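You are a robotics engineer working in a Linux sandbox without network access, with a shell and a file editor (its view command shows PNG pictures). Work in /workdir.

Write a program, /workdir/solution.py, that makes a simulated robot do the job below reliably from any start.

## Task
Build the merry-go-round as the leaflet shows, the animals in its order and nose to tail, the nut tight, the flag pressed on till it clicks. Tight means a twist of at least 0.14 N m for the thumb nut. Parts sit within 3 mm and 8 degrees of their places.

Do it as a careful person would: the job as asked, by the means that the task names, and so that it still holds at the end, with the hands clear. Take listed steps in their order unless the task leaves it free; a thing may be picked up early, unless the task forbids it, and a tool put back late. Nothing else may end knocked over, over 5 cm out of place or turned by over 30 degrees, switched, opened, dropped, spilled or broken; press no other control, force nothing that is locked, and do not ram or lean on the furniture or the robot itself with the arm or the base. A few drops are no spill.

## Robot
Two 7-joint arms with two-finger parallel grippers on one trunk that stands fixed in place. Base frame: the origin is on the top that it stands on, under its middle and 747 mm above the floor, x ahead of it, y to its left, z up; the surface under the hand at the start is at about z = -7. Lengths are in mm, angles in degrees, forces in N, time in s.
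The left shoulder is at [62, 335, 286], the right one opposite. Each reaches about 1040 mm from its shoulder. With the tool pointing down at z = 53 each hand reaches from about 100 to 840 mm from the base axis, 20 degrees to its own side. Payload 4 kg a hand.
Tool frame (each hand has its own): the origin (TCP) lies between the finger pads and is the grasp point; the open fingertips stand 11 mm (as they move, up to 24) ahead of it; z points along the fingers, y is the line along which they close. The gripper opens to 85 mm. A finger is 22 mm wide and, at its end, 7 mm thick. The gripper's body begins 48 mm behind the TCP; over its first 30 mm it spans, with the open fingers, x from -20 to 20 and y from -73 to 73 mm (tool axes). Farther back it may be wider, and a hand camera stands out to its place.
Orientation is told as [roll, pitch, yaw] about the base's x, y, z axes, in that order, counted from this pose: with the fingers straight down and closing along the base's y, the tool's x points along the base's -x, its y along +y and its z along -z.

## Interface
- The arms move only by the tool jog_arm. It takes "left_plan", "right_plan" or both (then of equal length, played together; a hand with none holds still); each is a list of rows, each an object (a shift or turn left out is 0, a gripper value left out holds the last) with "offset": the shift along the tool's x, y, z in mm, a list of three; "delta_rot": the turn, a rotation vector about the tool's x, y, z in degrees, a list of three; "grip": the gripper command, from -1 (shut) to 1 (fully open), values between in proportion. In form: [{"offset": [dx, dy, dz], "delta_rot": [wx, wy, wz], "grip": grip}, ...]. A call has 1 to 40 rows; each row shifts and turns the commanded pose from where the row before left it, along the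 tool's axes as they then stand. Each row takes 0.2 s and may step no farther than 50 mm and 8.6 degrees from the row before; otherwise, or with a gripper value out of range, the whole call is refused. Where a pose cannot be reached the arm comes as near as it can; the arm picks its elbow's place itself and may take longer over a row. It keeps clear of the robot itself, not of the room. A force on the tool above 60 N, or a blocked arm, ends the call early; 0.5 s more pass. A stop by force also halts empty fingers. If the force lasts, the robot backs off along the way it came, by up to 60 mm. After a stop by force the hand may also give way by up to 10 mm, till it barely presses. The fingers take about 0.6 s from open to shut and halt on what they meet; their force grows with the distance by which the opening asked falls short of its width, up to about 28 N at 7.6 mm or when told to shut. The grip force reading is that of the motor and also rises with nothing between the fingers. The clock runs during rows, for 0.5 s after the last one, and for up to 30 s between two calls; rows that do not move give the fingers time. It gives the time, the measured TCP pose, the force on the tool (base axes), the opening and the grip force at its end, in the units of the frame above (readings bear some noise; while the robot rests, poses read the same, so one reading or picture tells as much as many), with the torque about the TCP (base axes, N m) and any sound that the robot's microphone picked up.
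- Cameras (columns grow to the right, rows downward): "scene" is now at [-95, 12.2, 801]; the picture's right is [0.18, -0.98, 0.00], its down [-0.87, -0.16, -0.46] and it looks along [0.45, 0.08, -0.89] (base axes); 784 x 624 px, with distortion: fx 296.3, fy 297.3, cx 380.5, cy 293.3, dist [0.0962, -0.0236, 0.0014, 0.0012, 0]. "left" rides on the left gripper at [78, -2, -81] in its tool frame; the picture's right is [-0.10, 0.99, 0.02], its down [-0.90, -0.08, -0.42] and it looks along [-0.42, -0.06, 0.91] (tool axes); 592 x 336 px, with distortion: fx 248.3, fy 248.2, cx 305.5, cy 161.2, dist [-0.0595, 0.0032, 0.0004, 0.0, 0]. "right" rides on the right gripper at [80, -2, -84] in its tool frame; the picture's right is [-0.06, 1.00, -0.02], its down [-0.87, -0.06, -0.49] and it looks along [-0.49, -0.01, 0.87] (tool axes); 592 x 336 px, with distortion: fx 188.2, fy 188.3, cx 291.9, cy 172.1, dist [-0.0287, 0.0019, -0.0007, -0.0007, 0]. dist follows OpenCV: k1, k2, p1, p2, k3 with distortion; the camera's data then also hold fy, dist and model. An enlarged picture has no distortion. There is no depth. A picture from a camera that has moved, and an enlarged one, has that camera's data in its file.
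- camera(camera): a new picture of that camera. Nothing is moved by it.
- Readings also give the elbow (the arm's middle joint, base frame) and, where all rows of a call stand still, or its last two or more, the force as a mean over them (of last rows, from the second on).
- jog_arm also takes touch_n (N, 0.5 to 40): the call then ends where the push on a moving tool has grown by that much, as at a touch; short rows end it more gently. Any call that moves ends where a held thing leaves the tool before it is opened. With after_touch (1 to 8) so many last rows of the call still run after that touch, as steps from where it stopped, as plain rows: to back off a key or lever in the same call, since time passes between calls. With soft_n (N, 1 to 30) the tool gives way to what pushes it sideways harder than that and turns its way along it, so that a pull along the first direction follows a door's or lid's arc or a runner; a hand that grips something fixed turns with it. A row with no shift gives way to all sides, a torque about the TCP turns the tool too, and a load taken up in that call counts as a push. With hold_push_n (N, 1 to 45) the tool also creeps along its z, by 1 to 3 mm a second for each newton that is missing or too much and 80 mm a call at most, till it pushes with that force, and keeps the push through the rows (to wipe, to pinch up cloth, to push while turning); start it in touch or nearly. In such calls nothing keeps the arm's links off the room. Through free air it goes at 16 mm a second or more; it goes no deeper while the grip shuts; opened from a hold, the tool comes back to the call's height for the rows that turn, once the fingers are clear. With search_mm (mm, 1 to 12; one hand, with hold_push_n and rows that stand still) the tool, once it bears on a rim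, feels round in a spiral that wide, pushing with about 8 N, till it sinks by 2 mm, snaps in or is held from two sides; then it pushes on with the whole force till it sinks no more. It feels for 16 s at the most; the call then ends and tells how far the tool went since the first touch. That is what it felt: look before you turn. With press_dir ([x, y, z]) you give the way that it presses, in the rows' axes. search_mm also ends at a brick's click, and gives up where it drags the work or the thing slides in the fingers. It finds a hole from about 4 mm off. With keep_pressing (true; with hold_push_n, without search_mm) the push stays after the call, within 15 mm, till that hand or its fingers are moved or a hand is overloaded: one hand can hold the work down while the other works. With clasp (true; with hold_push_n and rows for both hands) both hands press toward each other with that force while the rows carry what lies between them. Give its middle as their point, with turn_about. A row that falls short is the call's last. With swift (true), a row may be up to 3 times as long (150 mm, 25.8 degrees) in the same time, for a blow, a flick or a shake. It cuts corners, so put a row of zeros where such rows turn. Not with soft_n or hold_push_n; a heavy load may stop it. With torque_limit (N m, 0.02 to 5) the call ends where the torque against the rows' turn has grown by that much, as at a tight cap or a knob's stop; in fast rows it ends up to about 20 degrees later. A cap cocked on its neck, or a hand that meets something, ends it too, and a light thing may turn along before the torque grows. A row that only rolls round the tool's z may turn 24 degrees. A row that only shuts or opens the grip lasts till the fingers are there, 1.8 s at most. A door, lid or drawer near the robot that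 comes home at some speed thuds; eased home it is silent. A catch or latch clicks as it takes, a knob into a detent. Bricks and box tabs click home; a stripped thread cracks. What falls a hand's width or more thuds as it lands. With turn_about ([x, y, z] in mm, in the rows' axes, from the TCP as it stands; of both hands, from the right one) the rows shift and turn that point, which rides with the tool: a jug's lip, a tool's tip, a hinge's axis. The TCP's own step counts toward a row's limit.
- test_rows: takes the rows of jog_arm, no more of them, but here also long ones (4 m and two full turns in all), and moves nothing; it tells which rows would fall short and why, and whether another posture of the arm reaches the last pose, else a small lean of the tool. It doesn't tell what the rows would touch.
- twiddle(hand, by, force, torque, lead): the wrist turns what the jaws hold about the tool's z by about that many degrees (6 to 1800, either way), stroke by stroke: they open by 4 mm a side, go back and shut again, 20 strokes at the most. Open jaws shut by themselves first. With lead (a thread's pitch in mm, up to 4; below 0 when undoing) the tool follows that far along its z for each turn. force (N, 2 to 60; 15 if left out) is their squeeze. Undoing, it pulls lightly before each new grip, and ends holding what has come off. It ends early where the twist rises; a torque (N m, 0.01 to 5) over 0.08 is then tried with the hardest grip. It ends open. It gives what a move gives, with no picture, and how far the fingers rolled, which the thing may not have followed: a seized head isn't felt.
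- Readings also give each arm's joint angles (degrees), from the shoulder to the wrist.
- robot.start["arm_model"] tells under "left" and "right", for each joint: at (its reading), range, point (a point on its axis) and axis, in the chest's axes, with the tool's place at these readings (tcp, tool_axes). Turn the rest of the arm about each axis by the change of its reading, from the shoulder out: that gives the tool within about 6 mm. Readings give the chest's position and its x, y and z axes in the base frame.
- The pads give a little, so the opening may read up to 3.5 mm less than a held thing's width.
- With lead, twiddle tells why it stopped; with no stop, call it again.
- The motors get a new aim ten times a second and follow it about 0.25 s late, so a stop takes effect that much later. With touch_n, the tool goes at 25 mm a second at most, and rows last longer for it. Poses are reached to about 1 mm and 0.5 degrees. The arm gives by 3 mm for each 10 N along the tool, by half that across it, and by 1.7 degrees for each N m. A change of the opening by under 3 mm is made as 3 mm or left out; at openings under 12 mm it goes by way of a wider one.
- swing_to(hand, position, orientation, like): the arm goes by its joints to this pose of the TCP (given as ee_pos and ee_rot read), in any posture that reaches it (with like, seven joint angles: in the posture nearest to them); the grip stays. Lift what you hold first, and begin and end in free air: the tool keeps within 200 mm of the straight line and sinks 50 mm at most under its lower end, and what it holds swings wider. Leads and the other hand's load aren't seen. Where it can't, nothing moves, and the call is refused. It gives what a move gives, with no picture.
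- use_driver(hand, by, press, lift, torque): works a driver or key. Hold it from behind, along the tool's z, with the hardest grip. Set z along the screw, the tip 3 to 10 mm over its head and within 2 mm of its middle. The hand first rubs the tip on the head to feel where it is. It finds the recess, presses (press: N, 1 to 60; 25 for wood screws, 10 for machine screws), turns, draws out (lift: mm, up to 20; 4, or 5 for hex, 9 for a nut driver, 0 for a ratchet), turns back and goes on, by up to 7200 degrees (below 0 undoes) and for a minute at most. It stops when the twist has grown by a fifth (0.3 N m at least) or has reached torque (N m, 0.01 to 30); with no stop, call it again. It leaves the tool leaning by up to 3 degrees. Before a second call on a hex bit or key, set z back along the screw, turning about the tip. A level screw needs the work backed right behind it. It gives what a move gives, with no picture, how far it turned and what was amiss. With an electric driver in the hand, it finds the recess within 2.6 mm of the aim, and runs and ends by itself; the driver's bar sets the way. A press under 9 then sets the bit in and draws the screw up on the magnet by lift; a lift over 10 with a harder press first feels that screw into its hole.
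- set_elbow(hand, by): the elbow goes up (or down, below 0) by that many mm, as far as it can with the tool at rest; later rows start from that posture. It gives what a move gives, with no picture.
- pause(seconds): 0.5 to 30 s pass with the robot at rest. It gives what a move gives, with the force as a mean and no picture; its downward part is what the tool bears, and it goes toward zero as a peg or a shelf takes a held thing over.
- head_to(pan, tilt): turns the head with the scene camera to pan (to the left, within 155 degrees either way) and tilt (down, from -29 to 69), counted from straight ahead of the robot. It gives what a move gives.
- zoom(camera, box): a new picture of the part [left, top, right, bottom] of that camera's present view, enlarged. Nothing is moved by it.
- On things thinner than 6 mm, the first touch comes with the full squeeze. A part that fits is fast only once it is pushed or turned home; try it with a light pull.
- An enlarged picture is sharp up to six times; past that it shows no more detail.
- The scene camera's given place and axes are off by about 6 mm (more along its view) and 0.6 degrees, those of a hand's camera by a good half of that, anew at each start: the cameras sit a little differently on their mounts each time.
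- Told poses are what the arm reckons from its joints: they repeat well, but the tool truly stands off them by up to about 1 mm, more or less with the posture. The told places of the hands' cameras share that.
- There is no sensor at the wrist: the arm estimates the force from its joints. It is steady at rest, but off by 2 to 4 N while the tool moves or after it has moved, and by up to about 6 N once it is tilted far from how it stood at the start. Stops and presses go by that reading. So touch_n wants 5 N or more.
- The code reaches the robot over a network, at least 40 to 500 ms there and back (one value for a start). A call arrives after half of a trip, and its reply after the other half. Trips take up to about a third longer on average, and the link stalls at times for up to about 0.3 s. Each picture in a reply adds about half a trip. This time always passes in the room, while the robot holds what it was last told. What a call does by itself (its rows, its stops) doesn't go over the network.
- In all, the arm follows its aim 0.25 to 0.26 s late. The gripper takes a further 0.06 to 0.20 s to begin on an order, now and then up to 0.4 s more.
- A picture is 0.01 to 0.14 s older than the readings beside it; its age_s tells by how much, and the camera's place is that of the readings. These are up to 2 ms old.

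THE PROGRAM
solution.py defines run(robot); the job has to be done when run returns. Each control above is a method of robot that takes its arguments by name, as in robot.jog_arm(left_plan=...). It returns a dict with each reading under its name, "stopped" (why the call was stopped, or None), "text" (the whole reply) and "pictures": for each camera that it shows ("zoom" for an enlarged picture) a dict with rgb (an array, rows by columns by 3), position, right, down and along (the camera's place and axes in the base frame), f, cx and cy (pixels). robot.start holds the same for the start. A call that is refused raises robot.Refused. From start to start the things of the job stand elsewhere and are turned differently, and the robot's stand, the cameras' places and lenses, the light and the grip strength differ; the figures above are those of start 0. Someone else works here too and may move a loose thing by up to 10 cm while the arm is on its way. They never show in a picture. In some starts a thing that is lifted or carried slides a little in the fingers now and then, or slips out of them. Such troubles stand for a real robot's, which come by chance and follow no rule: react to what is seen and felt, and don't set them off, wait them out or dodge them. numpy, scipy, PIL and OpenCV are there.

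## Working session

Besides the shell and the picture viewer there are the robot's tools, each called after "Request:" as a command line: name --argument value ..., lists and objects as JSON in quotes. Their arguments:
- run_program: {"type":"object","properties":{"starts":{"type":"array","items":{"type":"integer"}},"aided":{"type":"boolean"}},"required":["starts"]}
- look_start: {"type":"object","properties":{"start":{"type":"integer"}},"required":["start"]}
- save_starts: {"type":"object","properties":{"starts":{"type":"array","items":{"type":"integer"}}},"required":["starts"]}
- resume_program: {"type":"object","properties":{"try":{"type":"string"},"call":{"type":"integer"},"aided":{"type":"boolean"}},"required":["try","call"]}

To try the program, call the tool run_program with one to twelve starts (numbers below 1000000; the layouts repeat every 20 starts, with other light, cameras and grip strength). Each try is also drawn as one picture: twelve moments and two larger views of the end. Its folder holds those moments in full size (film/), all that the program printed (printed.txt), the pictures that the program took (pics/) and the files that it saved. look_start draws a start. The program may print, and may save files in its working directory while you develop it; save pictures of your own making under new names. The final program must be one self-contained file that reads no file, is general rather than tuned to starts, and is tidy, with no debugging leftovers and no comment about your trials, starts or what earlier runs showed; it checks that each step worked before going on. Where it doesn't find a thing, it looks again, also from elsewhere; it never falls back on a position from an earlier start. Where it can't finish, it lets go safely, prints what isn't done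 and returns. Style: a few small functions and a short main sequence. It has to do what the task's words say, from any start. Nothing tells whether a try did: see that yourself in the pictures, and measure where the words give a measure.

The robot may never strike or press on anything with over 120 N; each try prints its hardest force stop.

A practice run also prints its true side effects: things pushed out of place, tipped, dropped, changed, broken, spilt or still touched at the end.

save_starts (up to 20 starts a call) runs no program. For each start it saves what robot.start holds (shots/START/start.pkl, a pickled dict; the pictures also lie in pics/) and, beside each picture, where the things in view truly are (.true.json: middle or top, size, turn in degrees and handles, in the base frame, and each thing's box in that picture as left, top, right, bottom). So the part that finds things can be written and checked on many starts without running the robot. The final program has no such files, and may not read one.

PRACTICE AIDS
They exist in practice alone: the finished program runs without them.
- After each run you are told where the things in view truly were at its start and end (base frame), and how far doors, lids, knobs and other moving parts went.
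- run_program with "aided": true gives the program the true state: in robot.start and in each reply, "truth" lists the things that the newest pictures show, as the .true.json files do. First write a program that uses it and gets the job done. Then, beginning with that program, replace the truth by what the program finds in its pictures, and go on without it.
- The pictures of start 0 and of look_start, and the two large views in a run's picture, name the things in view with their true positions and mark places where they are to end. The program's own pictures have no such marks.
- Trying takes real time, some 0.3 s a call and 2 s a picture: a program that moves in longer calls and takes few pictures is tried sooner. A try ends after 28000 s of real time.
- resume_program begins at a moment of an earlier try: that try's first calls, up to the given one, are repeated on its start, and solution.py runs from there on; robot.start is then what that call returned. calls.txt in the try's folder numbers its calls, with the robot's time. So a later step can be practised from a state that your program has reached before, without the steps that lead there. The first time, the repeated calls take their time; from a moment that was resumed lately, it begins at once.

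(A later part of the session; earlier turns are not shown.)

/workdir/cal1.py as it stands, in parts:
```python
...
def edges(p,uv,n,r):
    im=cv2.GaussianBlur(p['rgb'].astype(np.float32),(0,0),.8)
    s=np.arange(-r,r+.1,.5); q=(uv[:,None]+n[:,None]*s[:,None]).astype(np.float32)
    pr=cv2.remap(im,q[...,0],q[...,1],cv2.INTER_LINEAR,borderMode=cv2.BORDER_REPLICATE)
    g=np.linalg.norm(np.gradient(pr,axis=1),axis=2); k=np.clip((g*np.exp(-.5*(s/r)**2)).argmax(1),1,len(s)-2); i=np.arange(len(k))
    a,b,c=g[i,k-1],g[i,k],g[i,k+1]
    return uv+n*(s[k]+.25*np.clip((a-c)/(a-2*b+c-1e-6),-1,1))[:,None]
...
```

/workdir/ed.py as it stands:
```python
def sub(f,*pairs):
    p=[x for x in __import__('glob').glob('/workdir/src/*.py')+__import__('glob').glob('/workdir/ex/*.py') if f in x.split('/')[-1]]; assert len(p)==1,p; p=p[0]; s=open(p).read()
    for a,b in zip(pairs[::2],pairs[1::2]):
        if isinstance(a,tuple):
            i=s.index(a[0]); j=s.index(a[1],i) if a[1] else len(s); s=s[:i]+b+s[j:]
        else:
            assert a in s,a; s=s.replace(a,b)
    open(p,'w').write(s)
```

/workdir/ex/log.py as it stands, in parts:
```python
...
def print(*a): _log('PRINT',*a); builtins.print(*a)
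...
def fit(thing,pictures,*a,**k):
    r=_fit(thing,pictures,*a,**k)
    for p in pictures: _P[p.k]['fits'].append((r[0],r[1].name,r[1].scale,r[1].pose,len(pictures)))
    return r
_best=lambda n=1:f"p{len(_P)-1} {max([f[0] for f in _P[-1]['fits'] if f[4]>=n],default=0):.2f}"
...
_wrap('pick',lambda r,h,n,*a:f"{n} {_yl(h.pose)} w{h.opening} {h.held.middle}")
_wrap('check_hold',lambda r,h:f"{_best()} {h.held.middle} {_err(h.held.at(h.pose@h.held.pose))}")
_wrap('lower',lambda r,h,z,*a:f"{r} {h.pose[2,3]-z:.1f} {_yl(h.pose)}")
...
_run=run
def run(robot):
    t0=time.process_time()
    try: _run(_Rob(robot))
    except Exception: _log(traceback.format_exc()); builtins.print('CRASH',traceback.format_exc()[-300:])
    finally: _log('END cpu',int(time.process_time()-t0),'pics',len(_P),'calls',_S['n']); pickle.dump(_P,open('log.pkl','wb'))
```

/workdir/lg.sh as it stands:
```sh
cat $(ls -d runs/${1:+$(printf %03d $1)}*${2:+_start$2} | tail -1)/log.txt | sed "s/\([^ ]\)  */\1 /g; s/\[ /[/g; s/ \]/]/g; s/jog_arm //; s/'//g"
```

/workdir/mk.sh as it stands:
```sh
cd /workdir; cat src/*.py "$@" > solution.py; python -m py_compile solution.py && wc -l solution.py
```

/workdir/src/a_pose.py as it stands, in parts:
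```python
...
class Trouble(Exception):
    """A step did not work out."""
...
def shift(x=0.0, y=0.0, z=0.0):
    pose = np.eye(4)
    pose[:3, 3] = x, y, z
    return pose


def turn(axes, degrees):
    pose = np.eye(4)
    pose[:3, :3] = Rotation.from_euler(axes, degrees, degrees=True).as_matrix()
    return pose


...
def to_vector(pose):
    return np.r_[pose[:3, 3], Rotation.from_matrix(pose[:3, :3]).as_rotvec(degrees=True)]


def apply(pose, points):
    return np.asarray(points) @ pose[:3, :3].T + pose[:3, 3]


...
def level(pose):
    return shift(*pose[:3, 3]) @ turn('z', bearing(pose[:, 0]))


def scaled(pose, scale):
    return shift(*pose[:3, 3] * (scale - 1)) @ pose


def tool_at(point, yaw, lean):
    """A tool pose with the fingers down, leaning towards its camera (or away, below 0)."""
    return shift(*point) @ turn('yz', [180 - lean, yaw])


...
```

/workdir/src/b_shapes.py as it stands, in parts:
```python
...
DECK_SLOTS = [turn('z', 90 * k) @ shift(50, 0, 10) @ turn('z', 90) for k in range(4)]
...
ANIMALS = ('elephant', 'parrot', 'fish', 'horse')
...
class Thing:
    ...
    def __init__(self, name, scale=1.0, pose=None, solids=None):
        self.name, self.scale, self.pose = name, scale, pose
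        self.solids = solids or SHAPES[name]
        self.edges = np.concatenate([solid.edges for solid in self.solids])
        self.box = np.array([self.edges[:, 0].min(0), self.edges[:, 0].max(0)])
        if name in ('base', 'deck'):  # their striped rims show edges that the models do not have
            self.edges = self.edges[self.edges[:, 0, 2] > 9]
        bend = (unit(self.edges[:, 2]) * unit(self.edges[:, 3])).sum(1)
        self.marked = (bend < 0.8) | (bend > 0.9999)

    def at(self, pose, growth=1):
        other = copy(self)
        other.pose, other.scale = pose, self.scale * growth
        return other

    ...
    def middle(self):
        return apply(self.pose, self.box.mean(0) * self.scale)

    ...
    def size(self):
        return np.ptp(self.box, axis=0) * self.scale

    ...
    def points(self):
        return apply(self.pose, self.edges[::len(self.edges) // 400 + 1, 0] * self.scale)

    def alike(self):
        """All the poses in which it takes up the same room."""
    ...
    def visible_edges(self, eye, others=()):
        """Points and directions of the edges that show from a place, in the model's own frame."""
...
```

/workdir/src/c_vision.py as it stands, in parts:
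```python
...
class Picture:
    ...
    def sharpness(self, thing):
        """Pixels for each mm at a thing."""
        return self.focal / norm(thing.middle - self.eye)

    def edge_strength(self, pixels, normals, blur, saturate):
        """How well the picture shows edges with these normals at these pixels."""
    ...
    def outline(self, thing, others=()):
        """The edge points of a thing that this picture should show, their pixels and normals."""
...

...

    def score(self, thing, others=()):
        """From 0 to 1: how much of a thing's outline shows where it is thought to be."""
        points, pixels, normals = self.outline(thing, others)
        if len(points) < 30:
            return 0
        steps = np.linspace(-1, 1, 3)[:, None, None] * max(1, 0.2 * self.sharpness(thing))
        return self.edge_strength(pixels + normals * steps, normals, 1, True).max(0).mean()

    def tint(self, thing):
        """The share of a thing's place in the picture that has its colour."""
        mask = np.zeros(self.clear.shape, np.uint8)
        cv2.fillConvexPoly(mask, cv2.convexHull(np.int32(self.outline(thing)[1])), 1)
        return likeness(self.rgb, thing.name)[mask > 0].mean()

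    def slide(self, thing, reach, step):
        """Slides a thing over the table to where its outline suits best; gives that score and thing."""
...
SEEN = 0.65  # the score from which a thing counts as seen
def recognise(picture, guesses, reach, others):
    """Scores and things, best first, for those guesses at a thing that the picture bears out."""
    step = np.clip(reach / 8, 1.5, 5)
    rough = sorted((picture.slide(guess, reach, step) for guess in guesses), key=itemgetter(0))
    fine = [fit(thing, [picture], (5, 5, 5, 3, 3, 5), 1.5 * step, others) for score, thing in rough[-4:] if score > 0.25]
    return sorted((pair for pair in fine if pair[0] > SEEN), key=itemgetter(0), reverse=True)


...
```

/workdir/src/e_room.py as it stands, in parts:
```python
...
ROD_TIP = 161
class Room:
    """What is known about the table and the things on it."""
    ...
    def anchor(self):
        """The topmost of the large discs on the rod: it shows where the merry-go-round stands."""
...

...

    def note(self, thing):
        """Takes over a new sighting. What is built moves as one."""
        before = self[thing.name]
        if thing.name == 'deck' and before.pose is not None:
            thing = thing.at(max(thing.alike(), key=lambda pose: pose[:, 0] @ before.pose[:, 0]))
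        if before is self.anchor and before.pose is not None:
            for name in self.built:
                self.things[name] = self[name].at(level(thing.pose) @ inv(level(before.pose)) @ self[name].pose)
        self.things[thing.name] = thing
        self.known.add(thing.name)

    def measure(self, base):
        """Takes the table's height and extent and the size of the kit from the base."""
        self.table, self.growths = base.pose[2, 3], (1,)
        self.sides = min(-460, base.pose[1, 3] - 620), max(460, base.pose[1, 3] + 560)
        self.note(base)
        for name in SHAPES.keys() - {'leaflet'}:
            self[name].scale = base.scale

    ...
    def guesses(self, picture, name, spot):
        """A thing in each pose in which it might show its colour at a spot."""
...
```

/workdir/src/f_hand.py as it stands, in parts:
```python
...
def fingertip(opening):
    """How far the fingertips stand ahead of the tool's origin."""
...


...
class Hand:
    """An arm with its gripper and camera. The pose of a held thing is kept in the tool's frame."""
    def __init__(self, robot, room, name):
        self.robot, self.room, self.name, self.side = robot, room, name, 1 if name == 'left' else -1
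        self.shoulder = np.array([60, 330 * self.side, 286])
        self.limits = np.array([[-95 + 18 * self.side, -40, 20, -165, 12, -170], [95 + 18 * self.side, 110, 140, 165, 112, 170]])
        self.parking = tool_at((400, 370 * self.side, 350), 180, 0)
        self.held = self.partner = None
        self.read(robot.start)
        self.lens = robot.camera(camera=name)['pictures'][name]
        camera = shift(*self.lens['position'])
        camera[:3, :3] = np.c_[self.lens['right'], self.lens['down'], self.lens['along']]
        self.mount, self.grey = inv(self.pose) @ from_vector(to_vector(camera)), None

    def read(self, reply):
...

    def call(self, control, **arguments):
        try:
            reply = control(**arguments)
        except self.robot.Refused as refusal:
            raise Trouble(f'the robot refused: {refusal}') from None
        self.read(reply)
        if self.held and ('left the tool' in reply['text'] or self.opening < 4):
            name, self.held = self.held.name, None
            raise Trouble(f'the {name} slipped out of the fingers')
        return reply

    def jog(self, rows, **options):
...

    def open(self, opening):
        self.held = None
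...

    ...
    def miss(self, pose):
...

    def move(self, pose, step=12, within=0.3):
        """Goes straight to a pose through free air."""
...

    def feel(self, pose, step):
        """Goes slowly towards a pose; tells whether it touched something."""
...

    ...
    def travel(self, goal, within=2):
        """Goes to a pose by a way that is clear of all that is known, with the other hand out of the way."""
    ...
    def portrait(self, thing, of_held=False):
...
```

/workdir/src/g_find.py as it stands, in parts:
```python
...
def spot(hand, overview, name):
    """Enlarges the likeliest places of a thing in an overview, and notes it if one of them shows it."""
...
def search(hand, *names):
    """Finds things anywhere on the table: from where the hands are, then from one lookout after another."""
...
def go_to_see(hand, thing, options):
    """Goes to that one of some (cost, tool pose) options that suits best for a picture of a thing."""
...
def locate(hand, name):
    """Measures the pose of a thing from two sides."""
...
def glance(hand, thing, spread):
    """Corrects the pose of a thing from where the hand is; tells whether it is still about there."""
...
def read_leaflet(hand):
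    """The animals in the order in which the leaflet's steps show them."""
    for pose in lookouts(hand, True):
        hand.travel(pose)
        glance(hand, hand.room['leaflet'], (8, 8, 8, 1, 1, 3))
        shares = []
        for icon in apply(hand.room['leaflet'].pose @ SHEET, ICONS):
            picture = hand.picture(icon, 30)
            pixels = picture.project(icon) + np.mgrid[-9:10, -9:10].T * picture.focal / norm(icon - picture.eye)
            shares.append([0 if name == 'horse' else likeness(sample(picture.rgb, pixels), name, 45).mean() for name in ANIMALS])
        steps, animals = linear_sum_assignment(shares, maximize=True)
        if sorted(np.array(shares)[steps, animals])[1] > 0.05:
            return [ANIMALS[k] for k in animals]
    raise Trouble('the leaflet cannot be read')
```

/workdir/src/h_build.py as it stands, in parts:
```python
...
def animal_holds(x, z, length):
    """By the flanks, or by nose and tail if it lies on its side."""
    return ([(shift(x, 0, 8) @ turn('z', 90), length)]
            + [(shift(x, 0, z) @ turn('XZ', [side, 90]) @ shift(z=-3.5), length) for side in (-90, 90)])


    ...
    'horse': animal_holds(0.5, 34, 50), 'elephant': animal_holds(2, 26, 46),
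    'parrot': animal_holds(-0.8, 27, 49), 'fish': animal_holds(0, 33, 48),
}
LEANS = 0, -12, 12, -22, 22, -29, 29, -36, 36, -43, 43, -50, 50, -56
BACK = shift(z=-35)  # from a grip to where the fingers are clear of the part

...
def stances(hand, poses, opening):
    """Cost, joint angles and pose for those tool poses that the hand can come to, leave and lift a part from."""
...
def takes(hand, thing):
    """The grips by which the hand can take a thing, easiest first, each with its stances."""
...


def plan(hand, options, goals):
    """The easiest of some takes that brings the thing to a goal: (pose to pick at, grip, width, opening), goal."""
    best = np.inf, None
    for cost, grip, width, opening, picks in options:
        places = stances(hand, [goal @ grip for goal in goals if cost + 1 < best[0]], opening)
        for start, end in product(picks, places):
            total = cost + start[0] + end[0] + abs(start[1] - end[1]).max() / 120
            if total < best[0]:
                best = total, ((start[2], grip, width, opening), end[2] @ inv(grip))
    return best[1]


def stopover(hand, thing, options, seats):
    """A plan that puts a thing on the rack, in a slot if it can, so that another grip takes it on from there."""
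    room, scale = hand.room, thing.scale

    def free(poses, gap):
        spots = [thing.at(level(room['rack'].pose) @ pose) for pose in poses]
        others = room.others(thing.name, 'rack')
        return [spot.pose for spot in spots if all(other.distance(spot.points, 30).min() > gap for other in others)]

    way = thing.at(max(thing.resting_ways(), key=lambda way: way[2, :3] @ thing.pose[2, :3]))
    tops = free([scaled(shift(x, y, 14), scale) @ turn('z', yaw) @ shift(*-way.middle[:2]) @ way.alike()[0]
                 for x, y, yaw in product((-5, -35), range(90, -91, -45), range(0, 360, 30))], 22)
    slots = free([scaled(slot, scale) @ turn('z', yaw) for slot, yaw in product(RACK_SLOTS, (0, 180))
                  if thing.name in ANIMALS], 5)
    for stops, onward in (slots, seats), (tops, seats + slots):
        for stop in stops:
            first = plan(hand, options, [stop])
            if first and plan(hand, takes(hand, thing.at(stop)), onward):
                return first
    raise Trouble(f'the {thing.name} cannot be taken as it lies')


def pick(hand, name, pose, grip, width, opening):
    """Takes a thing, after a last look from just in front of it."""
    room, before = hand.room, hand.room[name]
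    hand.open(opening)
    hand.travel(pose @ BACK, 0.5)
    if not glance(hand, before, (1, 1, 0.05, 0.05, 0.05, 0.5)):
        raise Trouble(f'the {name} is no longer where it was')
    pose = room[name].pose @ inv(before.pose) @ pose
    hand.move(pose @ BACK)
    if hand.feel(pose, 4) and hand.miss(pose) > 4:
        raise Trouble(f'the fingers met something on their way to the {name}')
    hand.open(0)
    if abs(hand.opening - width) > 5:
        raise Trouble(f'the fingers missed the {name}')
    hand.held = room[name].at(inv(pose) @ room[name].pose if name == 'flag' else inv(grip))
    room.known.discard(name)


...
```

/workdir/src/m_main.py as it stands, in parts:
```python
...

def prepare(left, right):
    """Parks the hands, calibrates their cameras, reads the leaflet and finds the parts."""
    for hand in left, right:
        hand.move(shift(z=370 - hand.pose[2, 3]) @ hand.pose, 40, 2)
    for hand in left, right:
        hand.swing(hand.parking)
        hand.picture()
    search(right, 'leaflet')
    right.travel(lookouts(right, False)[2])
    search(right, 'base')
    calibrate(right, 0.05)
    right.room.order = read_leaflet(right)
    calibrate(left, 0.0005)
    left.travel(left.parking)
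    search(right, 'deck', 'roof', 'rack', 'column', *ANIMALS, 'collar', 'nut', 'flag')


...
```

```bash
cd /workdir && bash lg.sh 20 4 | grep -v "look \|set_elbow\|swing_to" | cut -c1-300
```

```text
27 spot r leaflet p6 0.53 [538.4 17.2 132.2] y12 t1.5 err[-18.6 -5.8 1.2] y-80 t0
41 spot r base p8 0.96 [280.1 5. 84.9] y1 t0.1 err[-3.9 -0. -0.1] y-92 t0
83 calibrate right s=1.070 table -0.0 [284.2 4.7 86.1] y0 t0.0 err[0.2 -0.3 1.1] y-92 t0
93 glance leaflet True p17 0.91 d[-2.8 2.4 5.1] y10.6
93 read_leaflet [horse, elephant, parrot, fish]
151 calibrate left s=1.070 table -1.6 [283.2 5.4 84.5] y-1 t0.0 err[-0.8 0.4 -0.5] y-92 t0
157 spot r deck p31 0.92 [304.4 184.7 20.9] y67 t0.2 err[-1.6 1.7 -0.1] y-23 t0
157 spot r roof p32 0.99 [271.9 379.3 19.2] y0 t0.6 err[-3.1 9.3 -3.8] y40 t0
157 spot r rack p33 0.97 [341.2 -237.7 6.1] y7 t0.7 err[-1.8 0.3 0.1] y-83 t0
157 spot r column p34 0.95 [299.3 -186.9 34.3] y-2 t2.1 err[-3.7 3.1 -2.7] y160 t0
157 spot r elephant p35 0.89 [399. -342.3 31.6] y7 t4.1 err[-2. 1.7 -2.4] y7 t0
157 spot r parrot p36 0.91 [369.7 -121.1 36.3] y6 t0.4 err[-1.3 -0.1 0.3] y7 t0
157 spot r fish p37 0.89 [379.3 -195.3 35.6] y-174 t0.2 err[-1.7 0.7 -0.4] y-173 t0
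157 spot r horse p39 0.84 [389.1 -270.4 39.6] y-174 t0.2 err[-0.9 -0.4 2.6] y-173 t0
157 spot r collar p40 0.94 [214.8 -225.3 2.2] y1 t0.7 err[-3.2 0.7 -1.8] y136 t0
157 spot r nut p41 0.97 [288.3 -127.5 21.9] y-0 t0.2 err[-0.7 0.5 0.9] y-133 t0
157 spot r flag p45 0.31 [472.4 -186.4 9.4] y91 t93.5 err[-0.6 -0.4 3.4] y94 t96
180 locate collar p47 0.90 [218.6 -226.6 4.9] y-4 t0.3 err[0.6 -0.6 0.9] y136 t0
180 is_seated collar False [-64.6 -232. -20.2 -0.3 0.1 5.6]
193 glance collar True p48 0.96 d[-0.2 -0.6 -0.] y-3.5
200 #94 [touch_n] [222.9 -233.5 26.7] F [1. 1.4 0.6] w 41.6 
202 pick collar (125, 36) w27.3 [7. 0. 22.2]
209 glance base True p49 0.89 d[0. -0.7 0.] y-0.5
213 check_hold p50 0.96 [6.7 0.1 22.4] [283.1 4.6 189.] y160 t1.9 err[1.1 -0.4 1.] y173 t2
217 check_hold p51 0.96 [6.7 0.1 22.3] [283.9 4.1 187.4] y160 t0.4 err[1.9 -0.9 1.4] y173 t0
222 #108 [touch_n] [291.7 1.6 171.1] F [2.3 1.1 0.6] w 26.9 stopped in row 18 (right hand): TOUCH
233 #109 [hold_push_n, search_mm, press_dir] [292.9 1.2 91.7] F [0.8 -0.4 -1.1] w 26.9 the right tool went since the first touch: [1.0, -0.1, -79.6]
238 #110 [touch_n] [293.1 1.4 47.9] F [-0.3 0.5 -0.2] w 26.9 stopped in row 20 (right hand): TOUCH
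238 lower True 1.6 (159, 40)
240 place base
248 locate collar p53 0.96 [283.9 4.4 26.9] y166 t2.2 err[0.9 -0.6 0.9] y173 t0
248 glance base True p54 0.84 d[0.9 1.7 0.] y-0.4
248 is_seated collar True [-0.4 -1.9 1.7 1.5 1.7 -4.1]
263 locate deck p56 0.95 [304.7 183.1 20.5] y67 t0.1 err[-1.3 0.1 -0.5] y-23 t0
263 glance base True p57 1.00 d[-0.8 -1.1 0.] y-0.3
263 is_seated deck False [21.3 177.9 -25. 0.1 -0.1 -22.7]
276 glance deck True p58 0.90 d[0.2 0.5 -0.] y67.2
283 #131 [touch_n] [310.1 178.7 44.4] F [3.6 2.2 -1.2] w 46.5 
284 pick deck (139, 36) w31.1 [8.4 0. 23.8]
287 glance base True p59 0.78 d[0.1 0.4 -0.] y-0.6
293 check_hold p60 0.24 [8.9 -0. 23.9] [284.2 5.8 196.8] y101 t1.9 err[-0.8 0.8 4.8] y8 t1
297 check_hold p61 0.35 [8.9 -0. 25.1] [282.7 6.5 197.7] y101 t2.3 err[-1.3 0.5 3.7] y8 t3
302 #144 [touch_n] [290.4 5.3 187.5] F [1.2 1.2 -0.7] w 30.8 stopped in row 17 (left hand): TOUCH
314 #145 [hold_push_n, search_mm, press_dir] [289.7 4.5 108.] F [2.2 1.2 -0.1] w 30.8 the left tool went since the first touch: [-0.7, -0.6, -79.7]
318 #146 [touch_n] [290.5 4.8 74.7] F [2.3 2. -0.4] w 30.8 stopped in row 17 (left hand): TOUCH
327 #147 [hold_push_n, search_mm, press_dir] [289.8 5.2 74.5] F [3. -0.1 -0.3] w 30.8 the left tool went since the first touch: [-0.9, 0.5, -0.2] stopped in row 3 (left hand): it sank and bears again, or is held from two sides; the commanded pose is now the measured one
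328 #148 [touch_n] [289.8 5.2 74.5] F [3. 0.1 -0.7] w 30.8 stopped in row 4 (left hand): TOUCH
335 #149 [hold_push_n, search_mm, press_dir] [290.2 3.9 74.1] F [3.2 0.5 -0.5] w 30.8 the left tool went since the first touch: [0.4, -1.3, -0.2] stopped in row 3 (left hand): it sank and bears again, or is held from two sides; the commanded pose is now the measured one
335 lower False 3.2 (173, 38)
341 glance base True p62 0.82 d[0.4 0.5 -0.] y-0.6
347 check_hold p63 0.33 [8.7 -0. 24.5] [284.2 5.6 198.2] y101 t2.2 err[-1.8 0.6 4.2] y8 t2
351 check_hold p64 0.39 [9. 0. 24.] [284.2 6.3 198.4] y101 t0.6 err[-0.8 0.3 3.4] y8 t5
356 #162 [touch_n] [293.1 4.6 186.1] F [3.5 -0.5 -0.3] w 30.8 stopped in row 17 (left hand): TOUCH
365 #163 [hold_push_n, search_mm, press_dir] [291.6 4. 106.2] F [4.4 2.1 -1.3] w 30.8 the left tool went since the first touch: [-1.6, -0.5, -79.8]
369 #164 [touch_n] [291.6 4.2 73.8] F [2.4 1.3 -1.1] w 30.8 stopped in row 16 (left hand): TOUCH
387 #165 [hold_push_n, search_mm, press_dir] [290.4 4.3 72.9] F [-0.1 4.2 8.9] w 30.8 the left tool went since the first touch: [-1.4, 0.0, -0.9]
388 #166 [touch_n] [291. 3.7 72.7] F [0.8 2.2 0.4] w 30.8 stopped in row 3 (left hand): TOUCH
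388 lower True 2.7 (171, 42)
391 place base
398 locate deck p66 0.91 [283.6 5.1 45.4] y97 t0.3 err[-0.4 1.1 -0.6] y7 t0
398 glance base True p67 0.84 d[-0.4 -0.5 -0.] y-0.6
398 is_seated deck True [0.3 -0.6 -0.1 0. -0.3 6.6]
415 locate horse p69 0.87 [389.8 -270.6 37.7] y-173 t0.2 err[-0.2 -0.6 0.7] y-173 t0
415 is_seated horse False [-74.4 339.6 -26.4 0.2 0.1 0.3]
424 glance horse True p70 0.84 d[0.6 -0.1 0.] y-173.1
431 #189 [touch_n] [389.5 -270.6 45.2] F [0.1 -0.7 0.1] w 67.9 
433 pick horse (-82, 12) w52.1 [1.3 0.1 7.5]
440 glance deck True p71 0.90 d[0. -1.9 0.1] y96.5
447 check_hold p72 0.37 [0. 0.1 5.8] [277.6 55.3 84.2] y-174 t1.0 err[2.6 -0.7 -0.8] y-173 t9
451 check_hold p73 0.36 [-0.2 0.1 5.9] [277.9 57.1 82.9] y-174 t1.0 err[2.9 -0.9 -0.1] y-173 t9
454 #204 [touch_n] [277.2 58.4 77.6] F [-0.8 -1. 1.] w 52.1 stopped in row 8 (right hand): TOUCH
472 #205 [hold_push_n, search_mm, press_dir] [283.1 59.8 64.2] F [0.1 -0.7 2.3] w 51.4 the right tool went since the first touch: [5.4, 1.0, -13.2] stopped in row 3 (right hand): it sank and bears again, or is held from two sides; the commanded pose is now the measured one
473 #206 [touch_n] [283.4 59.5 66.4] F [0.4 -1.5 0.] w 51.4 
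473 lower False -4.2 (-83, 11)
481 glance deck True p74 0.91 d[-0.3 0.4 0.1] y95.9
491 check_hold p75 0.18 [0.5 0.1 6.9] [277.7 57.3 80.5] y-174 t4.1 err[2.7 -0.7 -7.5] y-175 t8
495 check_hold p76 0.24 [1.2 0.1 7.8] [277.3 57.6 81.4] y-174 t1.7 err[2.3 0.6 -8.6] y-174 t6
498 #222 [touch_n] [277.4 57.6 72.4] F [-0.1 -1.3 0.8] w 51.4 stopped in row 9 (right hand): TOUCH
498 lower True 1.1 (-84, 7)
501 place deck
504 spot r horse p82 0.30 NO
504 spot l horse p87 0.48 NO
519 spot r horse p92 0.52 NO
525 spot r horse p97 0.00 [252.4 105.4 20.5] y113 t0.2 err[-48.6 45.4 -46.5] y-174 t50
535 spot r horse p103 0.00 NO
535 spot l horse p108 0.54 NO
551 spot r horse p113 0.54 [238. 88.4 18.7] y118 t0.4 err[-63. 28.4 -48.3] y-174 t50
571 spot r horse p120 0.65 [198.4 -56.9 20.3] y-97 t0.2 err[-102.6 -116.9 -46.7] y-174 t50
584 spot r horse p126 0.00 NO
584 spot l horse p131 0.82 [247. -67.5 35.] y-116 t0.3 err[-54. -127.5 -32.] y-174 t50
601 spot r horse p137 0.42 NO
601 spot l horse p142 0.00 NO
618 spot r horse p147 0.37 NO
623 spot r horse p152 0.42 NO
630 spot r horse p156 0.96 [204.3 50.6 21.1] y148 t0.3 err[-96.7 -9.4 -45.9] y-174 t50
636 locate TROUBLE the horse cannot be made out
636 is_seated TROUBLE the horse cannot be made out
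636 PRINT the horse cannot be made out
636 spot r horse p162 0.00 NO
636 spot l horse p167 0.00 NO
650 spot r horse p172 0.79 [238.4 88.8 18.] y118 t0.2 err[-62.6 28.8 -49.] y-174 t50
662 spot r horse p176 0.85 [373.4 -50.7 21.5] y143 t0.1 err[72.4 -110.7 -45.5] y-174 t50
674 spot r horse p182 0.45 [172.7 -27.8 21.4] y2 t0.1 err[-128.3 -87.8 -45.6] y-174 t50
684 spot r horse p188 0.73 [260.8 132.9 18.8] y-76 t2.1 err[-40.2 72.9 -48.2] y-174 t50
695 locate TROUBLE the horse cannot be made out
695 is_seated TROUBLE the horse cannot be made out
695 PRINT the horse cannot be made out
695 spot r horse p193 0.85 [241.1 -93.5 20.4] y-115 t0.2 err[-59.9 -153.5 -46.6] y-174 t50
702 spot r horse p199 0.53 [211.6 83.9 20.4] y-53 t0.3 err[-89.4 23.9 -46.6] y-174 t50
717 spot r horse p205 0.32 NO
717 spot l horse p210 0.00 NO
732 spot r horse p215 0.13 [239.8 86.9 18.4] y118 t0.2 err[-61.2 26.9 -48.6] y-174 t50
749 spot r horse p222 0.97 [295.6 -81. 39.3] y98 t0.2 err[-5.4 -141. -27.7] y-174 t50
761 spot r horse p228 0.70 NO
761 spot l horse p233 0.34 NO
774 spot r horse p238 0.00 NO
780 spot r horse p243 0.00 NO
787 spot r horse p247 0.93 [203.2 51.1 21.9] y149 t0.3 err[-97.8 -8.9 -45.1] y-174 t50
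796 spot r horse p253 0.48 NO
796 spot l horse p258 0.49 NO
813 spot r horse p263 0.76 [239.9 87.3 17.9] y118 t0.3 err[-61.1 27.3 -49.1] y-174 t50
822 locate TROUBLE the horse cannot be made out
822 is_seated TROUBLE the horse cannot be made out
822 PRINT the horse cannot be made out
822 END cpu 81 pics 265 calls 458
```

```bash
cd /workdir && python sh.py 3 20:4 58 59 60 70 72 74 77 156 3
```

```text
(no output)
```

View /workdir/v/a.png

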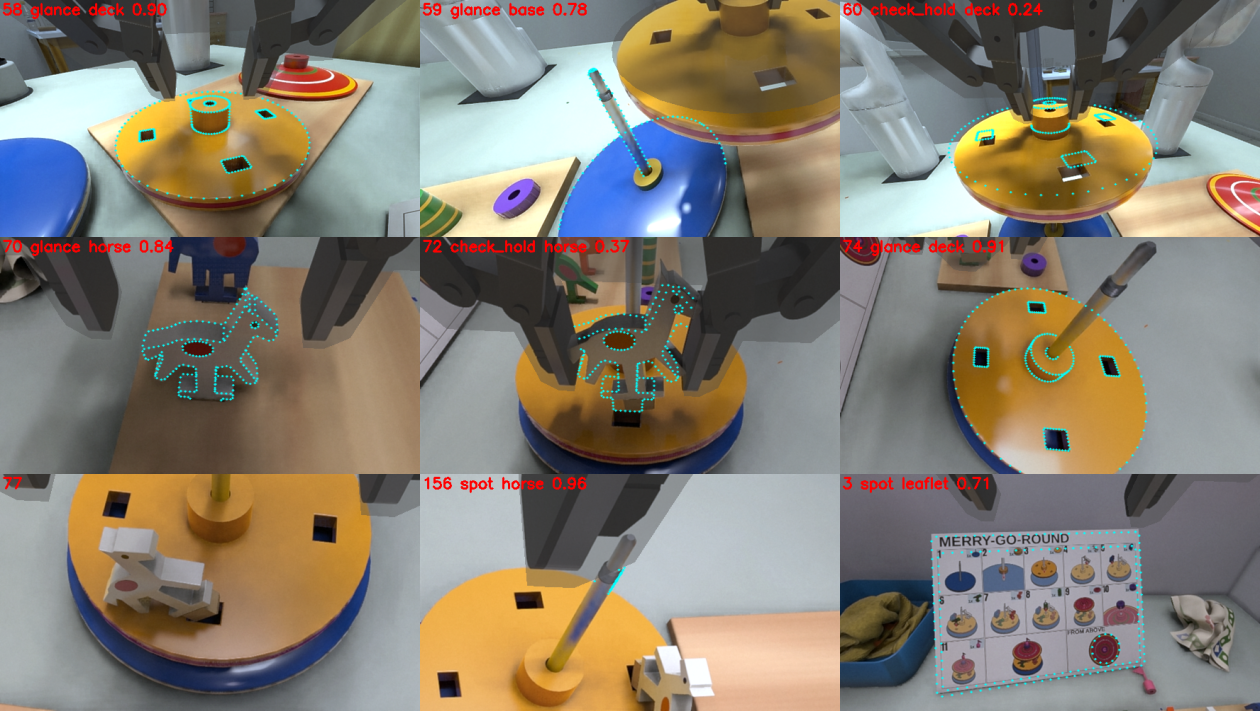

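```bash
cd /workdir && python - <<'E'
from ed import sub
sub('shapes',("        self.box = np.array","        bend = "),'''        self.box = np.array([self.edges[:, 0].min(0), self.edges[:, 0].max(0)])
        self.cloud = self.edges[::len(self.edges) // 400 + 1, 0]
        if name in ('base', 'deck'):  # their striped rims show edges that the models do not have
            self.edges = self.edges[self.edges[:, 0, 2] > 9]
''',"self.edges[::len(self.edges) // 400 + 1, 0] * self.scale)","self.cloud * self.scale)")
sub('vision',('    def score(','    def tint'),'''    def score(self, thing, others=()):
        """From 0 to 1: how much of a thing's outline shows where it is thought to be."""
        points, pixels, normals = self.outline(thing, others)
        if len(points) < max(30, len(thing.visible_edges(self.eye)[0]) / 4):
            return 0
        steps = np.linspace(-1, 1, 3)[:, None, None] * max(1, 0.2 * self.sharpness(thing))
        return self.edge_strength(pixels + normals * steps, normals, 1, True).max(0).mean()

''',"step = np.clip(reach / 8, 1.5, 5)","step = max(1.7, guesses[0].size.max() / 45)","rough[-4:]","rough[-6:]")
sub('room',("    def note(","    def measure"),'''    def put(self, thing):
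        self.things[thing.name] = thing
        self.known.add(thing.name)

    def note(self, thing):
        """Takes over a new sighting. The deck's slots keep their numbers, and what is built moves as one."""
        before = self[thing.name]
        if thing.name == 'deck' and before.pose is not None:
            thing = thing.at(max(thing.alike(), key=lambda pose: pose[:, 0] @ before.pose[:, 0]))
        if before is self.anchor and before.pose is not None:
            for name in self.built:
                self.put(self[name].at(level(thing.pose) @ inv(level(before.pose)) @ self[name].pose))
        self.put(thing)

''')
sub('find',"        glance(hand, hand.room['leaflet'], (8, 8, 8, 1, 1, 3))\n","        spot(hand, hand.picture(), 'leaflet')\n")
sub('hand',"        self.held = self.partner = None\n","        self.held = self.partner = None\n        self.clicked = False\n","        self.read(reply)\n        if self.held","        self.read(reply)\n        self.clicked |= any(sound in reply['text'].partition('heard')[2] for sound in ('snap', 'click'))\n        if self.held")
sub('build',"[(shift(x, 0, 8) @ turn('z', 90), length)]","[(shift(along, 0, 19), 10) for along in (-16, 16)]","animal_holds(-0.8, 27, 49)","animal_holds(14.5, 43, 18)",
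"    return best[1]\n\n\ndef stopover","    return best\n\n\ndef stopover",
"""    \"\"\"The easiest of some takes that brings the thing to a goal: (pose to pick at, grip, width, opening), goal.\"\"\"""","""    \"\"\"The cost of the easiest take that brings the thing to a goal, and its tool poses, width and opening.\"\"\"""",
"best = total, ((start[2], grip, width, opening), end[2] @ inv(grip))","best = total, (start[2], end[2], width, opening)",
"""            first = plan(hand, options, [stop])
            if first and plan(hand, takes(hand, thing.at(stop)), onward):""","""            first = plan(hand, options, [stop])[1]
            if first and plan(hand, takes(hand, thing.at(stop)), onward)[1]:""",
("def pick(",None),'''def best_deck_pose(hand, poses):
    """That one of some poses of the deck in which the animals go most easily from the rack to their slots."""
    room = hand.room
    hand = nearer_hand(hand, 'rack')
    jobs = [(takes(hand, room[name]), scaled(slot, room[name].scale)) for name, slot in zip(room.order, DECK_SLOTS)]
    return min(poses, key=lambda pose: sum(min(10, plan(hand, options, [pose @ slot])[0]) for options, slot in jobs))


def nearer_hand(hand, name):
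    return hand if (hand.room[name].middle[1] - hand.room.anchor.middle[1] - 60) * hand.side > 0 else hand.partner


def reach(hand, name, pose, opening):
    """Brings the fingers to a thing, after a last look from just in front of it."""
    room, before = hand.room, hand.room[name]
    hand.open(opening)
    hand.travel(pose @ BACK)
    if not glance(hand, before, (1, 1, 0.05, 0.05, 0.05, 0.5)):
        raise Trouble(f'the {name} is no longer where it was')
    pose = room[name].pose @ inv(before.pose) @ pose
    hand.move(pose @ BACK)
    if hand.feel(pose, 4) and hand.miss(pose) > 4:
        raise Trouble(f'the fingers met something on their way to the {name}')


def pick(hand, name, pose, width, opening):
    reach(hand, name, pose, opening)
    hand.open(0)
    if abs(hand.opening - width) > 5:
        raise Trouble(f'the fingers missed the {name}')
    hand.held = hand.room[name].at(inv(hand.pose) @ hand.room[name].pose)
    hand.room.known.discard(name)


def check_hold(hand):
    """Looks how the held thing sits between the fingers: it may have slid or swung."""
    held, pads = hand.held.at(hand.pose @ hand.held.pose), hand.pose @ shift(z=18)
    picture = hand.portrait(held, of_held=True)
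    slid = [held.at(shift(z=z) @ pads @ shift(x) @ turn('y', swing) @ inv(pads) @ held.pose)
            for x, z, swing in product((-3, 0, 3), range(-10, 5, 2), range(-12, 13, 6))]
    slid.sort(key=lambda guess: picture.slide(guess, 0, 2)[0])
    fits = [fit(guess, [picture], (1.5, 0.5, 1.5, 1, 3, 1), 1.5, axes=hand.pose) for guess in [held] + slid[-4:]]
    score, seen = max(fits, key=lambda pair: pair[0] - norm(pair[1].middle - held.middle) / 100)
    if score > SEEN - 0.1:
        hand.held = seen.at(inv(hand.pose) @ seen.pose)


def check_holder(hand, name, hover):
    """Looks past the held thing at what it is to go onto, from as near to a pose above that as may be."""
    room, planned = hand.room, hand.room[name].pose
    for _ in range(3):
        above = shift(*(room[name].pose - planned)[:2, 3]) @ hover
        aside = [(0, 0, 0)] + list(product((50, 110, 190), range(0, 360, 45), (10, 70)))
        go_to_see(hand, room[name], [((r + z) / 130, shift(*apply(turn('z', yaw), [r, 0, z])) @ above) for r, yaw, z in aside])
        if glance(hand, room[name].at(level(room[name].pose)), (3, 3, 0.5, 0, 0, 2)):
            return
        search(hand, name)
    raise Trouble(f'the {name} cannot be made out')


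def lower(hand, depth, leeway):
    """Lowers the held thing, feeling for the hole where it catches; tells whether it came to rest at about a depth."""
    height = hand.pose[2, 3] - depth
    for _ in range(3):
        touched = hand.feel(shift(z=height - 8 - hand.pose[2, 3]) @ hand.pose, 2.5)
        if hand.pose[2, 3] < height + leeway:
            return touched
        hand.jog([{}] * 3, hold_push_n=8, search_mm=4, press_dir=(-hand.pose[2, :3]).tolist())
    return False


def place(hand, holder, goal, rise, opening):
    """Sets the held thing down at a pose on a holder, straight from a height above it, and lets go."""
    room, name = hand.room, hand.held.name
    goal = inv(level(room[holder].pose)) @ shift(z=rise) @ goal

    def hover():
        return level(room[holder].pose) @ goal @ inv(hand.held.pose)

    for _ in range(3):
        check_holder(hand, holder, hover())
        hand.travel(hover())
        check_hold(hand)
        hand.move(hover(), within=0.2)
        if lower(hand, rise, 4 if rise < 50 else 10):
            room.put(hand.held.at(hand.pose @ hand.held.pose))
            hand.open(opening)
            return hand.move(hand.pose @ BACK, within=2)
        hand.move(shift(z=hover()[2, 3] - hand.pose[2, 3]) @ hand.pose, within=2)
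    raise Trouble(f'the {name} does not go home')


def carry(hand, name):
    """Takes a part to its seat or, where no grip serves at both ends, to a stopover."""
    room, thing = hand.room, hand.room[name]
    seat = room.seat(name) @ shift(z=SHORT_OF_SEAT.get(name, 0))
    if name == 'deck':
        seat = best_deck_pose(hand, [seat @ turn('z', yaw) for yaw in range(0, 360, 15)])
    rise = 20 if name in ANIMALS else room.table + ROD_TIP * thing.scale + 15 - seat[2, 3]
    options, seats = takes(hand, thing), thing.at(seat).alike()
    holder, way = room.anchor.name, plan(hand, options, seats)[1]
    if way is None:
        holder, way, rise = 'rack', stopover(hand, thing, options, seats), 20
    start, end, width, opening = way
    pick(hand, name, start, width, opening)
    place(hand, holder, end @ inv(start) @ thing.pose, rise, opening)


def is_seated(hand, name, above=0):
    """Looks whether a part sits where it belongs, or at most so much higher."""
    room = hand.room
    locate(hand, name)
    if norm((room[name].middle - room.seat(name)[:3, 3])[:2]) < 120:
        glance(hand, room.anchor, (3, 3, 0.5, 0, 0, 2))
    errors = [to_vector(inv(room.seat(name)) @ pose) for pose in room[name].alike()]
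    return any(norm(e[:2]) < 3 and -3 < e[2] < above + 3 and norm(e[3:6 if name in ANIMALS else 5]) < 8 for e in errors)


def let_go(hand):
    """Puts a held thing back where it was taken and draws the hand away."""
    if hand.held:
        origin = hand.room[hand.held.name].pose @ inv(hand.held.pose)
        hand.travel(shift(z=20) @ origin, 0.3)
        lower(hand, 20, 4)
    if hand.opening > 3:
        hand.open(min(85, hand.opening + 8))
    hand.move(hand.pose @ BACK, within=2)
''',"BACK = shift(z=-35)","SHORT_OF_SEAT = {'nut': 8, 'flag': 2}  # how high they rest before they are screwed or pressed home\nBACK = shift(z=-35)")
sub('main',("def run(",None),'''def mount(hand, name):
    """Carries a part towards its seat unless it is seen to be there; tells whether it was."""
    room = hand.room
    if not is_seated(hand, name, SHORT_OF_SEAT.get(name, 0)):
        return carry(hand, name)
    room.built.append(name)
    if name == 'deck':
        room.put(room[name].at(best_deck_pose(hand, room[name].alike())))
    return True


def reach_from_above(hand, name, point, opening):
    options = list(stances(hand, [tool_at(point, yaw, 0) @ shift(z=-fingertip(opening)) for yaw in range(0, 360, 20)], opening))
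    if not options:
        raise Trouble(f'the {name} is out of reach')
    reach(hand, name, min(options, key=itemgetter(0))[2], opening)


def tighten(hand, name):
    """Screws the nut down; tells whether it took the twist and is seen to sit on the roof."""
    nut = hand.room[name]
    reach_from_above(hand, name, nut.middle - [0, 0, 2], nut.size[0] + 14)
    tight = any('rose to the torque' in hand.call(hand.robot.twiddle, hand=hand.name, by=720, torque=TORQUE, lead=1.5)['text']
                for _ in range(5))
    hand.move(hand.pose @ BACK, within=2)
    return is_seated(hand, name) and tight


def press(hand, name):
    """Presses on the flag's pole, harder and harder; tells whether it clicked and is seen to sit on the rod."""
    flag = hand.room[name]
    if not hand.clicked:
        reach_from_above(hand, name, apply(flag.pose, [0, 0, flag.size[2] + 3]), 0)
        hand.feel(hand.pose @ shift(z=8), 1)
        for force in range(12, 46, 4):
            if not hand.clicked:
                hand.jog([{}] * 6, hold_push_n=force)
        hand.move(hand.pose @ BACK, within=2)
    return is_seated(hand, name) and hand.clicked


def attempt(hand, step, name):
    """Goes at a step until it is seen to have worked."""
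    for _ in range(8):
        hand = nearer_hand(hand, name)
        try:
            if step(hand, name):
                return
        except Trouble as trouble:
            print(f'Trying again: {trouble}.')
            let_go(hand)
    raise Trouble(f'gave up on the {name}')


def run(robot):
    room = Room()
    left, right = Hand(robot, room, 'left'), Hand(robot, room, 'right')
    left.partner, right.partner = right, left
    prepare(left, right)
    steps = [(mount, name) for name in ('collar', 'deck', *room.order, 'column', 'roof', 'nut')]
    for step, name in steps + [(tighten, 'nut'), (mount, 'flag'), (press, 'flag')]:
        attempt(right, step, name)
    right.travel(right.parking)
    print('The merry-go-round is built.')
''',"def prepare","TORQUE = 0.2  # N m, safely over the 0.14 that count as tight\n\n\ndef prepare")
sub('log.py','''f"{_best()} {h.held.middle} {_err''','''f"{_best()} {_P[-1]['fits'][0][0]:.2f} d{to_vector(inv(_P[-1]['held'][2])@h.held.pose)} {_err''')
E
cat > lg.sh <<'E'
cat $(ls -d runs/${1:+$(printf %03d $1)}*${2:+_start$2} | tail -1)/log.txt | sed "s/\([^ ]\)  */\1 /g; s/\[ /[/g; s/ \]/]/g; s/jog_arm //; s/'//g; s/hold_push_n, search_mm, press_dir/search/; s/the [a-z]* tool went since the first touch/went/; s/stopped in row [0-9]* ([a-z]* hand)//; s/; the commanded pose is now the measured one//; s/it sank and bears again, or is held from two sides/SANK/; s/\. / /g; s/\.\]/]/g" | grep -v "${X:-look \|set_elbow\|swing_to\|spot }" | cut -c1-260
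E
bash mk.sh ex/log.py
```

```text
1250 solution.py
```

Request:
run_program --starts '[4]' --aided true

```text
start 4: the program ran to its end; ended at 1042 s after 604 calls; force stops 0; side effects: none; picture: runs/021_start4/film.png
truly, at the start (base frame, mm): merry-go-round base middle [284.0, 5.0, 85.0], turned -92.0 degrees; round deck middle [306.0, 183.0, 21.0], turned -23.0 degrees; cone roof middle [275.0, 370.0, 23.0], turned 40.0 degrees; wooden horse middle [390.0, -270.0, 37.0], turned -173.0 degrees; wooden elephant middle [401.0, -344.0, 34.0], turned 7.0 degrees; wooden parrot middle [371.0, -121.0, 36.0], turned 7.0 degrees; wooden fish middle [381.0, -196.0, 36.0], turned -173.0 degrees; brass collar middle [218.0, -226.0, 4.0], turned 136.0 degrees; wooden column middle [303.0, -190.0, 37.0], turned 160.0 degrees; thumb nut middle [289.0, -128.0, 21.0], turned -133.0 degrees; wooden flag middle [473.0, -186.0, 6.0], turned 94.0 degrees; leaflet middle [557.0, 23.0, 131.0], turned -80.0 degrees; plywood rack middle [343.0, -238.0, 6.0], turned -83.0 degrees; printed napkin middle [607.0, -384.0, 32.0], its own corners [[642.0, -358.0, 6.0], [628.0, -456.0, 12.0], [524.0, -341.0, 43.0], [595.0, -301.0, -1.0]], 18% lying open; plywood board middle [287.0, 271.0, 3.0], turned -84.0 degrees
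truly, at the end (base frame, mm): merry-go-round base middle [284.0, 5.0, 85.0], turned -92.0 degrees; round deck middle [285.0, 5.0, 46.0], turned -24.0 degrees; cone roof middle [275.0, 370.0, 23.0], turned 40.0 degrees; wooden horse middle [305.0, 55.0, 65.0], turned 156.0 degrees; wooden elephant middle [405.0, -340.0, 34.0], turned 5.0 degrees; wooden parrot middle [365.0, -119.0, 36.0], turned 5.0 degrees; wooden fish middle [372.0, -193.0, 36.0], turned -175.0 degrees; brass collar middle [284.0, 5.0, 26.0], turned 154.0 degrees; wooden column middle [295.0, -185.0, 37.0], turned 158.0 degrees; thumb nut middle [283.0, -122.0, 21.0], turned -135.0 degrees; wooden flag middle [473.0, -186.0, 6.0], turned 94.0 degrees; plywood rack middle [333.0, -234.0, 6.0], turned -85.0 degrees; printed napkin middle [607.0, -384.0, 32.0], its own corners [[642.0, -358.0, 6.0], [628.0, -456.0, 12.0], [524.0, -341.0, 43.0], [595.0, -301.0, -1.0]], 18% lying open; yellow t-shirt middle [532.0, 420.0, 34.0], its own corners (two of the hem, then the upper outer ends) [[611.0, 431.0, 4.0], [539.0, 417.0, 4.0], [475.0, 514.0, 4.0], [593.0, 348.0, 4.0]], the middle of its top edge [447.0, 436.0, 8.0], 20% lying open; plastic tub middle [534.0, 430.0, 41.0], turned -86.0 degrees; plywood board middle [287.0, 271.0, 3.0], turned -84.0 degrees
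Trying again: the right hand has no clear way.
Trying again: the elephant cannot be made out.
Trying again: the elephant cannot be made out.
Trying again: the elephant cannot be made out.
Trying again: the elephant cannot be made out.
Trying again: the elephant cannot be made out.
Trying again: the elephant cannot be made out.
Trying again: the elephant cannot be made out.
CRASH 248, in run
    try: _run(_Rob(robot))
         ~~~~^^^^^^^^^^^^^
  File "solution.py", line 1182, in run
    attempt(right, step, name)
    ~~~~~~~^^^^^^^^^^^^^^^^^^^
  File "solution.py", line 1172, in attempt
    raise Trouble(f'gave up on the {name}')
<run_path>.Trouble: gave up on the elephant
```

```bash
cd /workdir && bash lg.sh 21 4 | sed -n '/locate deck/,$p' | grep -v "glance.*True\|is_seated.*False" | head -120
```

```text
248 locate deck p51 0.94 [305.4 183.3 22.2] y67 t0.4 err[-0.6 0.3 1.2] y-23 t0
283 #120 [touch_n] [312.1 180.3 46.8] F [3.1 2.6 -1.5] w 46.5 
285 pick deck (156, 35) w31.8 [9.7 -0.6 23.2]
291 check_hold p54 0.92 0.92 d[-0.4 2.5 -1.1 0.8 0.3 0.2] [281.3 6.1 198] y90 t0.8 err[-0.7 1.1 -1] y0 t0
301 #130 [touch_n] [291.6 6.1 183.5] F [1.1 1.2 0] w 31.8 : TOUCH
312 #131 [search] [290.6 5.5 103] F [1.1 2.4 0] w 31.8 went: [-1.0, -0.7, -80.4]
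316 #132 [touch_n] [290.8 5.3 71] F [0.7 1.2 -0.9] w 31.8 : TOUCH
316 lower True -83.5 (179, 34)
319 place base
334 locate deck p56 0.88 [284.8 5 46.7] y90 t0.4 err[0.8 -0 0.7] y0 t0
334 is_seated deck True [0.5 0.4 0.9 -0.2 -0.3 0.3]
351 locate horse p59 0.81 [389.9 -270.5 37.5] y-173 t0.4 err[-0.1 -0.5 0.5] y-173 t0
364 #152 [touch_n] [409 -269.1 61.4] F [-1.5 -0.7 0.8] w 24.5 
366 pick horse (-173, 23) w10.8 [-8.7 -0.4 29.9]
376 check_hold p62 0.95 0.95 d[-0.1 0.2 0.2 -1.2 -1.4 0.2] [284.9 57.8 84.4] y-180 t1.7 err[0.9 -1.2 0.4] y180 t1
384 #163 [touch_n] [301.4 59.1 88.4] F [0.8 -1.1 1.8] w 10.8 : TOUCH
384 lower True 68.4 (-179, 21)
387 place deck
396 locate horse p64 0.87 [283.7 57.3 65.8] y-180 t0.2 err[0.7 -0.7 0.8] y-180 t0
396 is_seated horse True [-0.6 0.4 1.3 0.2 0.1 -0.5]
411 locate elephant p67 0.85 [401.6 -344.7 35.3] y6 t0.7 err[0.6 -0.7 1.3] y7 t0
424 #181 [touch_n] [417.7 -342.5 61.5] F [0.7 -0.1 0.1] w 25.2 
426 pick elephant (-173, 22) w10.8 [-5.7 0.3 30.6]
442 check_hold p70 0.89 0.84 d[0.2 -0.2 0.1 0.4 -0.3 0.3] [231.1 1.7 84.7] y-89 t0.5 err[0.1 1.7 15.7] y-89 t12
448 #195 [touch_n] [231.6 -15.3 102.4] F [0.7 -0.9 0.8] w 10.8 : TOUCH
465 #196 [search] [231.2 -15.3 99] F [-2.1 -0.3 8.1] w 10.8 went: [-0.5, -0.3, -2.0]
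467 #197 [touch_n] [231.2 -15.8 99.4] F [0.1 -1.3 3.6] w 10.8 : TOUCH
484 #198 [search] [231.6 -15.8 98.4] F [0.1 -1.5 11.7] w 10.8 went: [-0.2, 0.3, -1.1]
486 #199 [touch_n] [230.9 -16.3 98] F [0 0.9 0.9] w 10.8 : TOUCH
503 #200 [search] [230.4 -14.5 95.4] F [3.9 -2.1 8.5] w 10.8 went: [-0.4, 1.5, -2.3]
503 lower False 75.4 (81, 21)
513 glance deck False p71 0.54 d[0 0 0] y90.6
513 travel TROUBLE the right hand has no clear way
513 place TROUBLE the right hand has no clear way
513 PRINT Trying again: the right hand has no clear way.
529 #215 [touch_n] [418.4 -341.4 67.2] F [0.3 0.6 0.2] w 10.8 : TOUCH
545 #216 [search] [418.5 -338.6 56.6] F [0.1 -0.9 0.4] w 10.8 went: [-0.3, 2.8, -10.4] : SANK
546 #217 [touch_n] [418.5 -338.6 56.4] F [-1.3 -0.6 -0.1] w 10.8 : TOUCH
546 lower True 36.4 (-174, 26)
585 locate TROUBLE the elephant cannot be made out
585 is_seated TROUBLE the elephant cannot be made out
585 PRINT Trying again: the elephant cannot be made out.
654 locate TROUBLE the elephant cannot be made out
654 is_seated TROUBLE the elephant cannot be made out
654 PRINT Trying again: the elephant cannot be made out.
731 locate TROUBLE the elephant cannot be made out
731 is_seated TROUBLE the elephant cannot be made out
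731 PRINT Trying again: the elephant cannot be made out.
797 locate TROUBLE the elephant cannot be made out
797 is_seated TROUBLE the elephant cannot be made out
797 PRINT Trying again: the elephant cannot be made out.
877 locate TROUBLE the elephant cannot be made out
877 is_seated TROUBLE the elephant cannot be made out
877 PRINT Trying again: the elephant cannot be made out.
960 locate TROUBLE the elephant cannot be made out
960 is_seated TROUBLE the elephant cannot be made out
960 PRINT Trying again: the elephant cannot be made out.
1038 locate TROUBLE the elephant cannot be made out
1038 is_seated TROUBLE the elephant cannot be made out
1038 PRINT Trying again: the elephant cannot be made out.
1042 Traceback (most recent call last):
  File "solution.py", line 1248, in run
    try: _run(_Rob(robot))
         ~~~~^^^^^^^^^^^^^
  File "solution.py", line 1182, in run
    attempt(right, step, name)
    ~~~~~~~^^^^^^^^^^^^^^^^^^^
  File "solution.py", line 1172, in attempt
    raise Trouble(fgave up on the {name})
<run_path>.Trouble: gave up on the elephant

1042 END cpu 157 pics 392 calls 604
```

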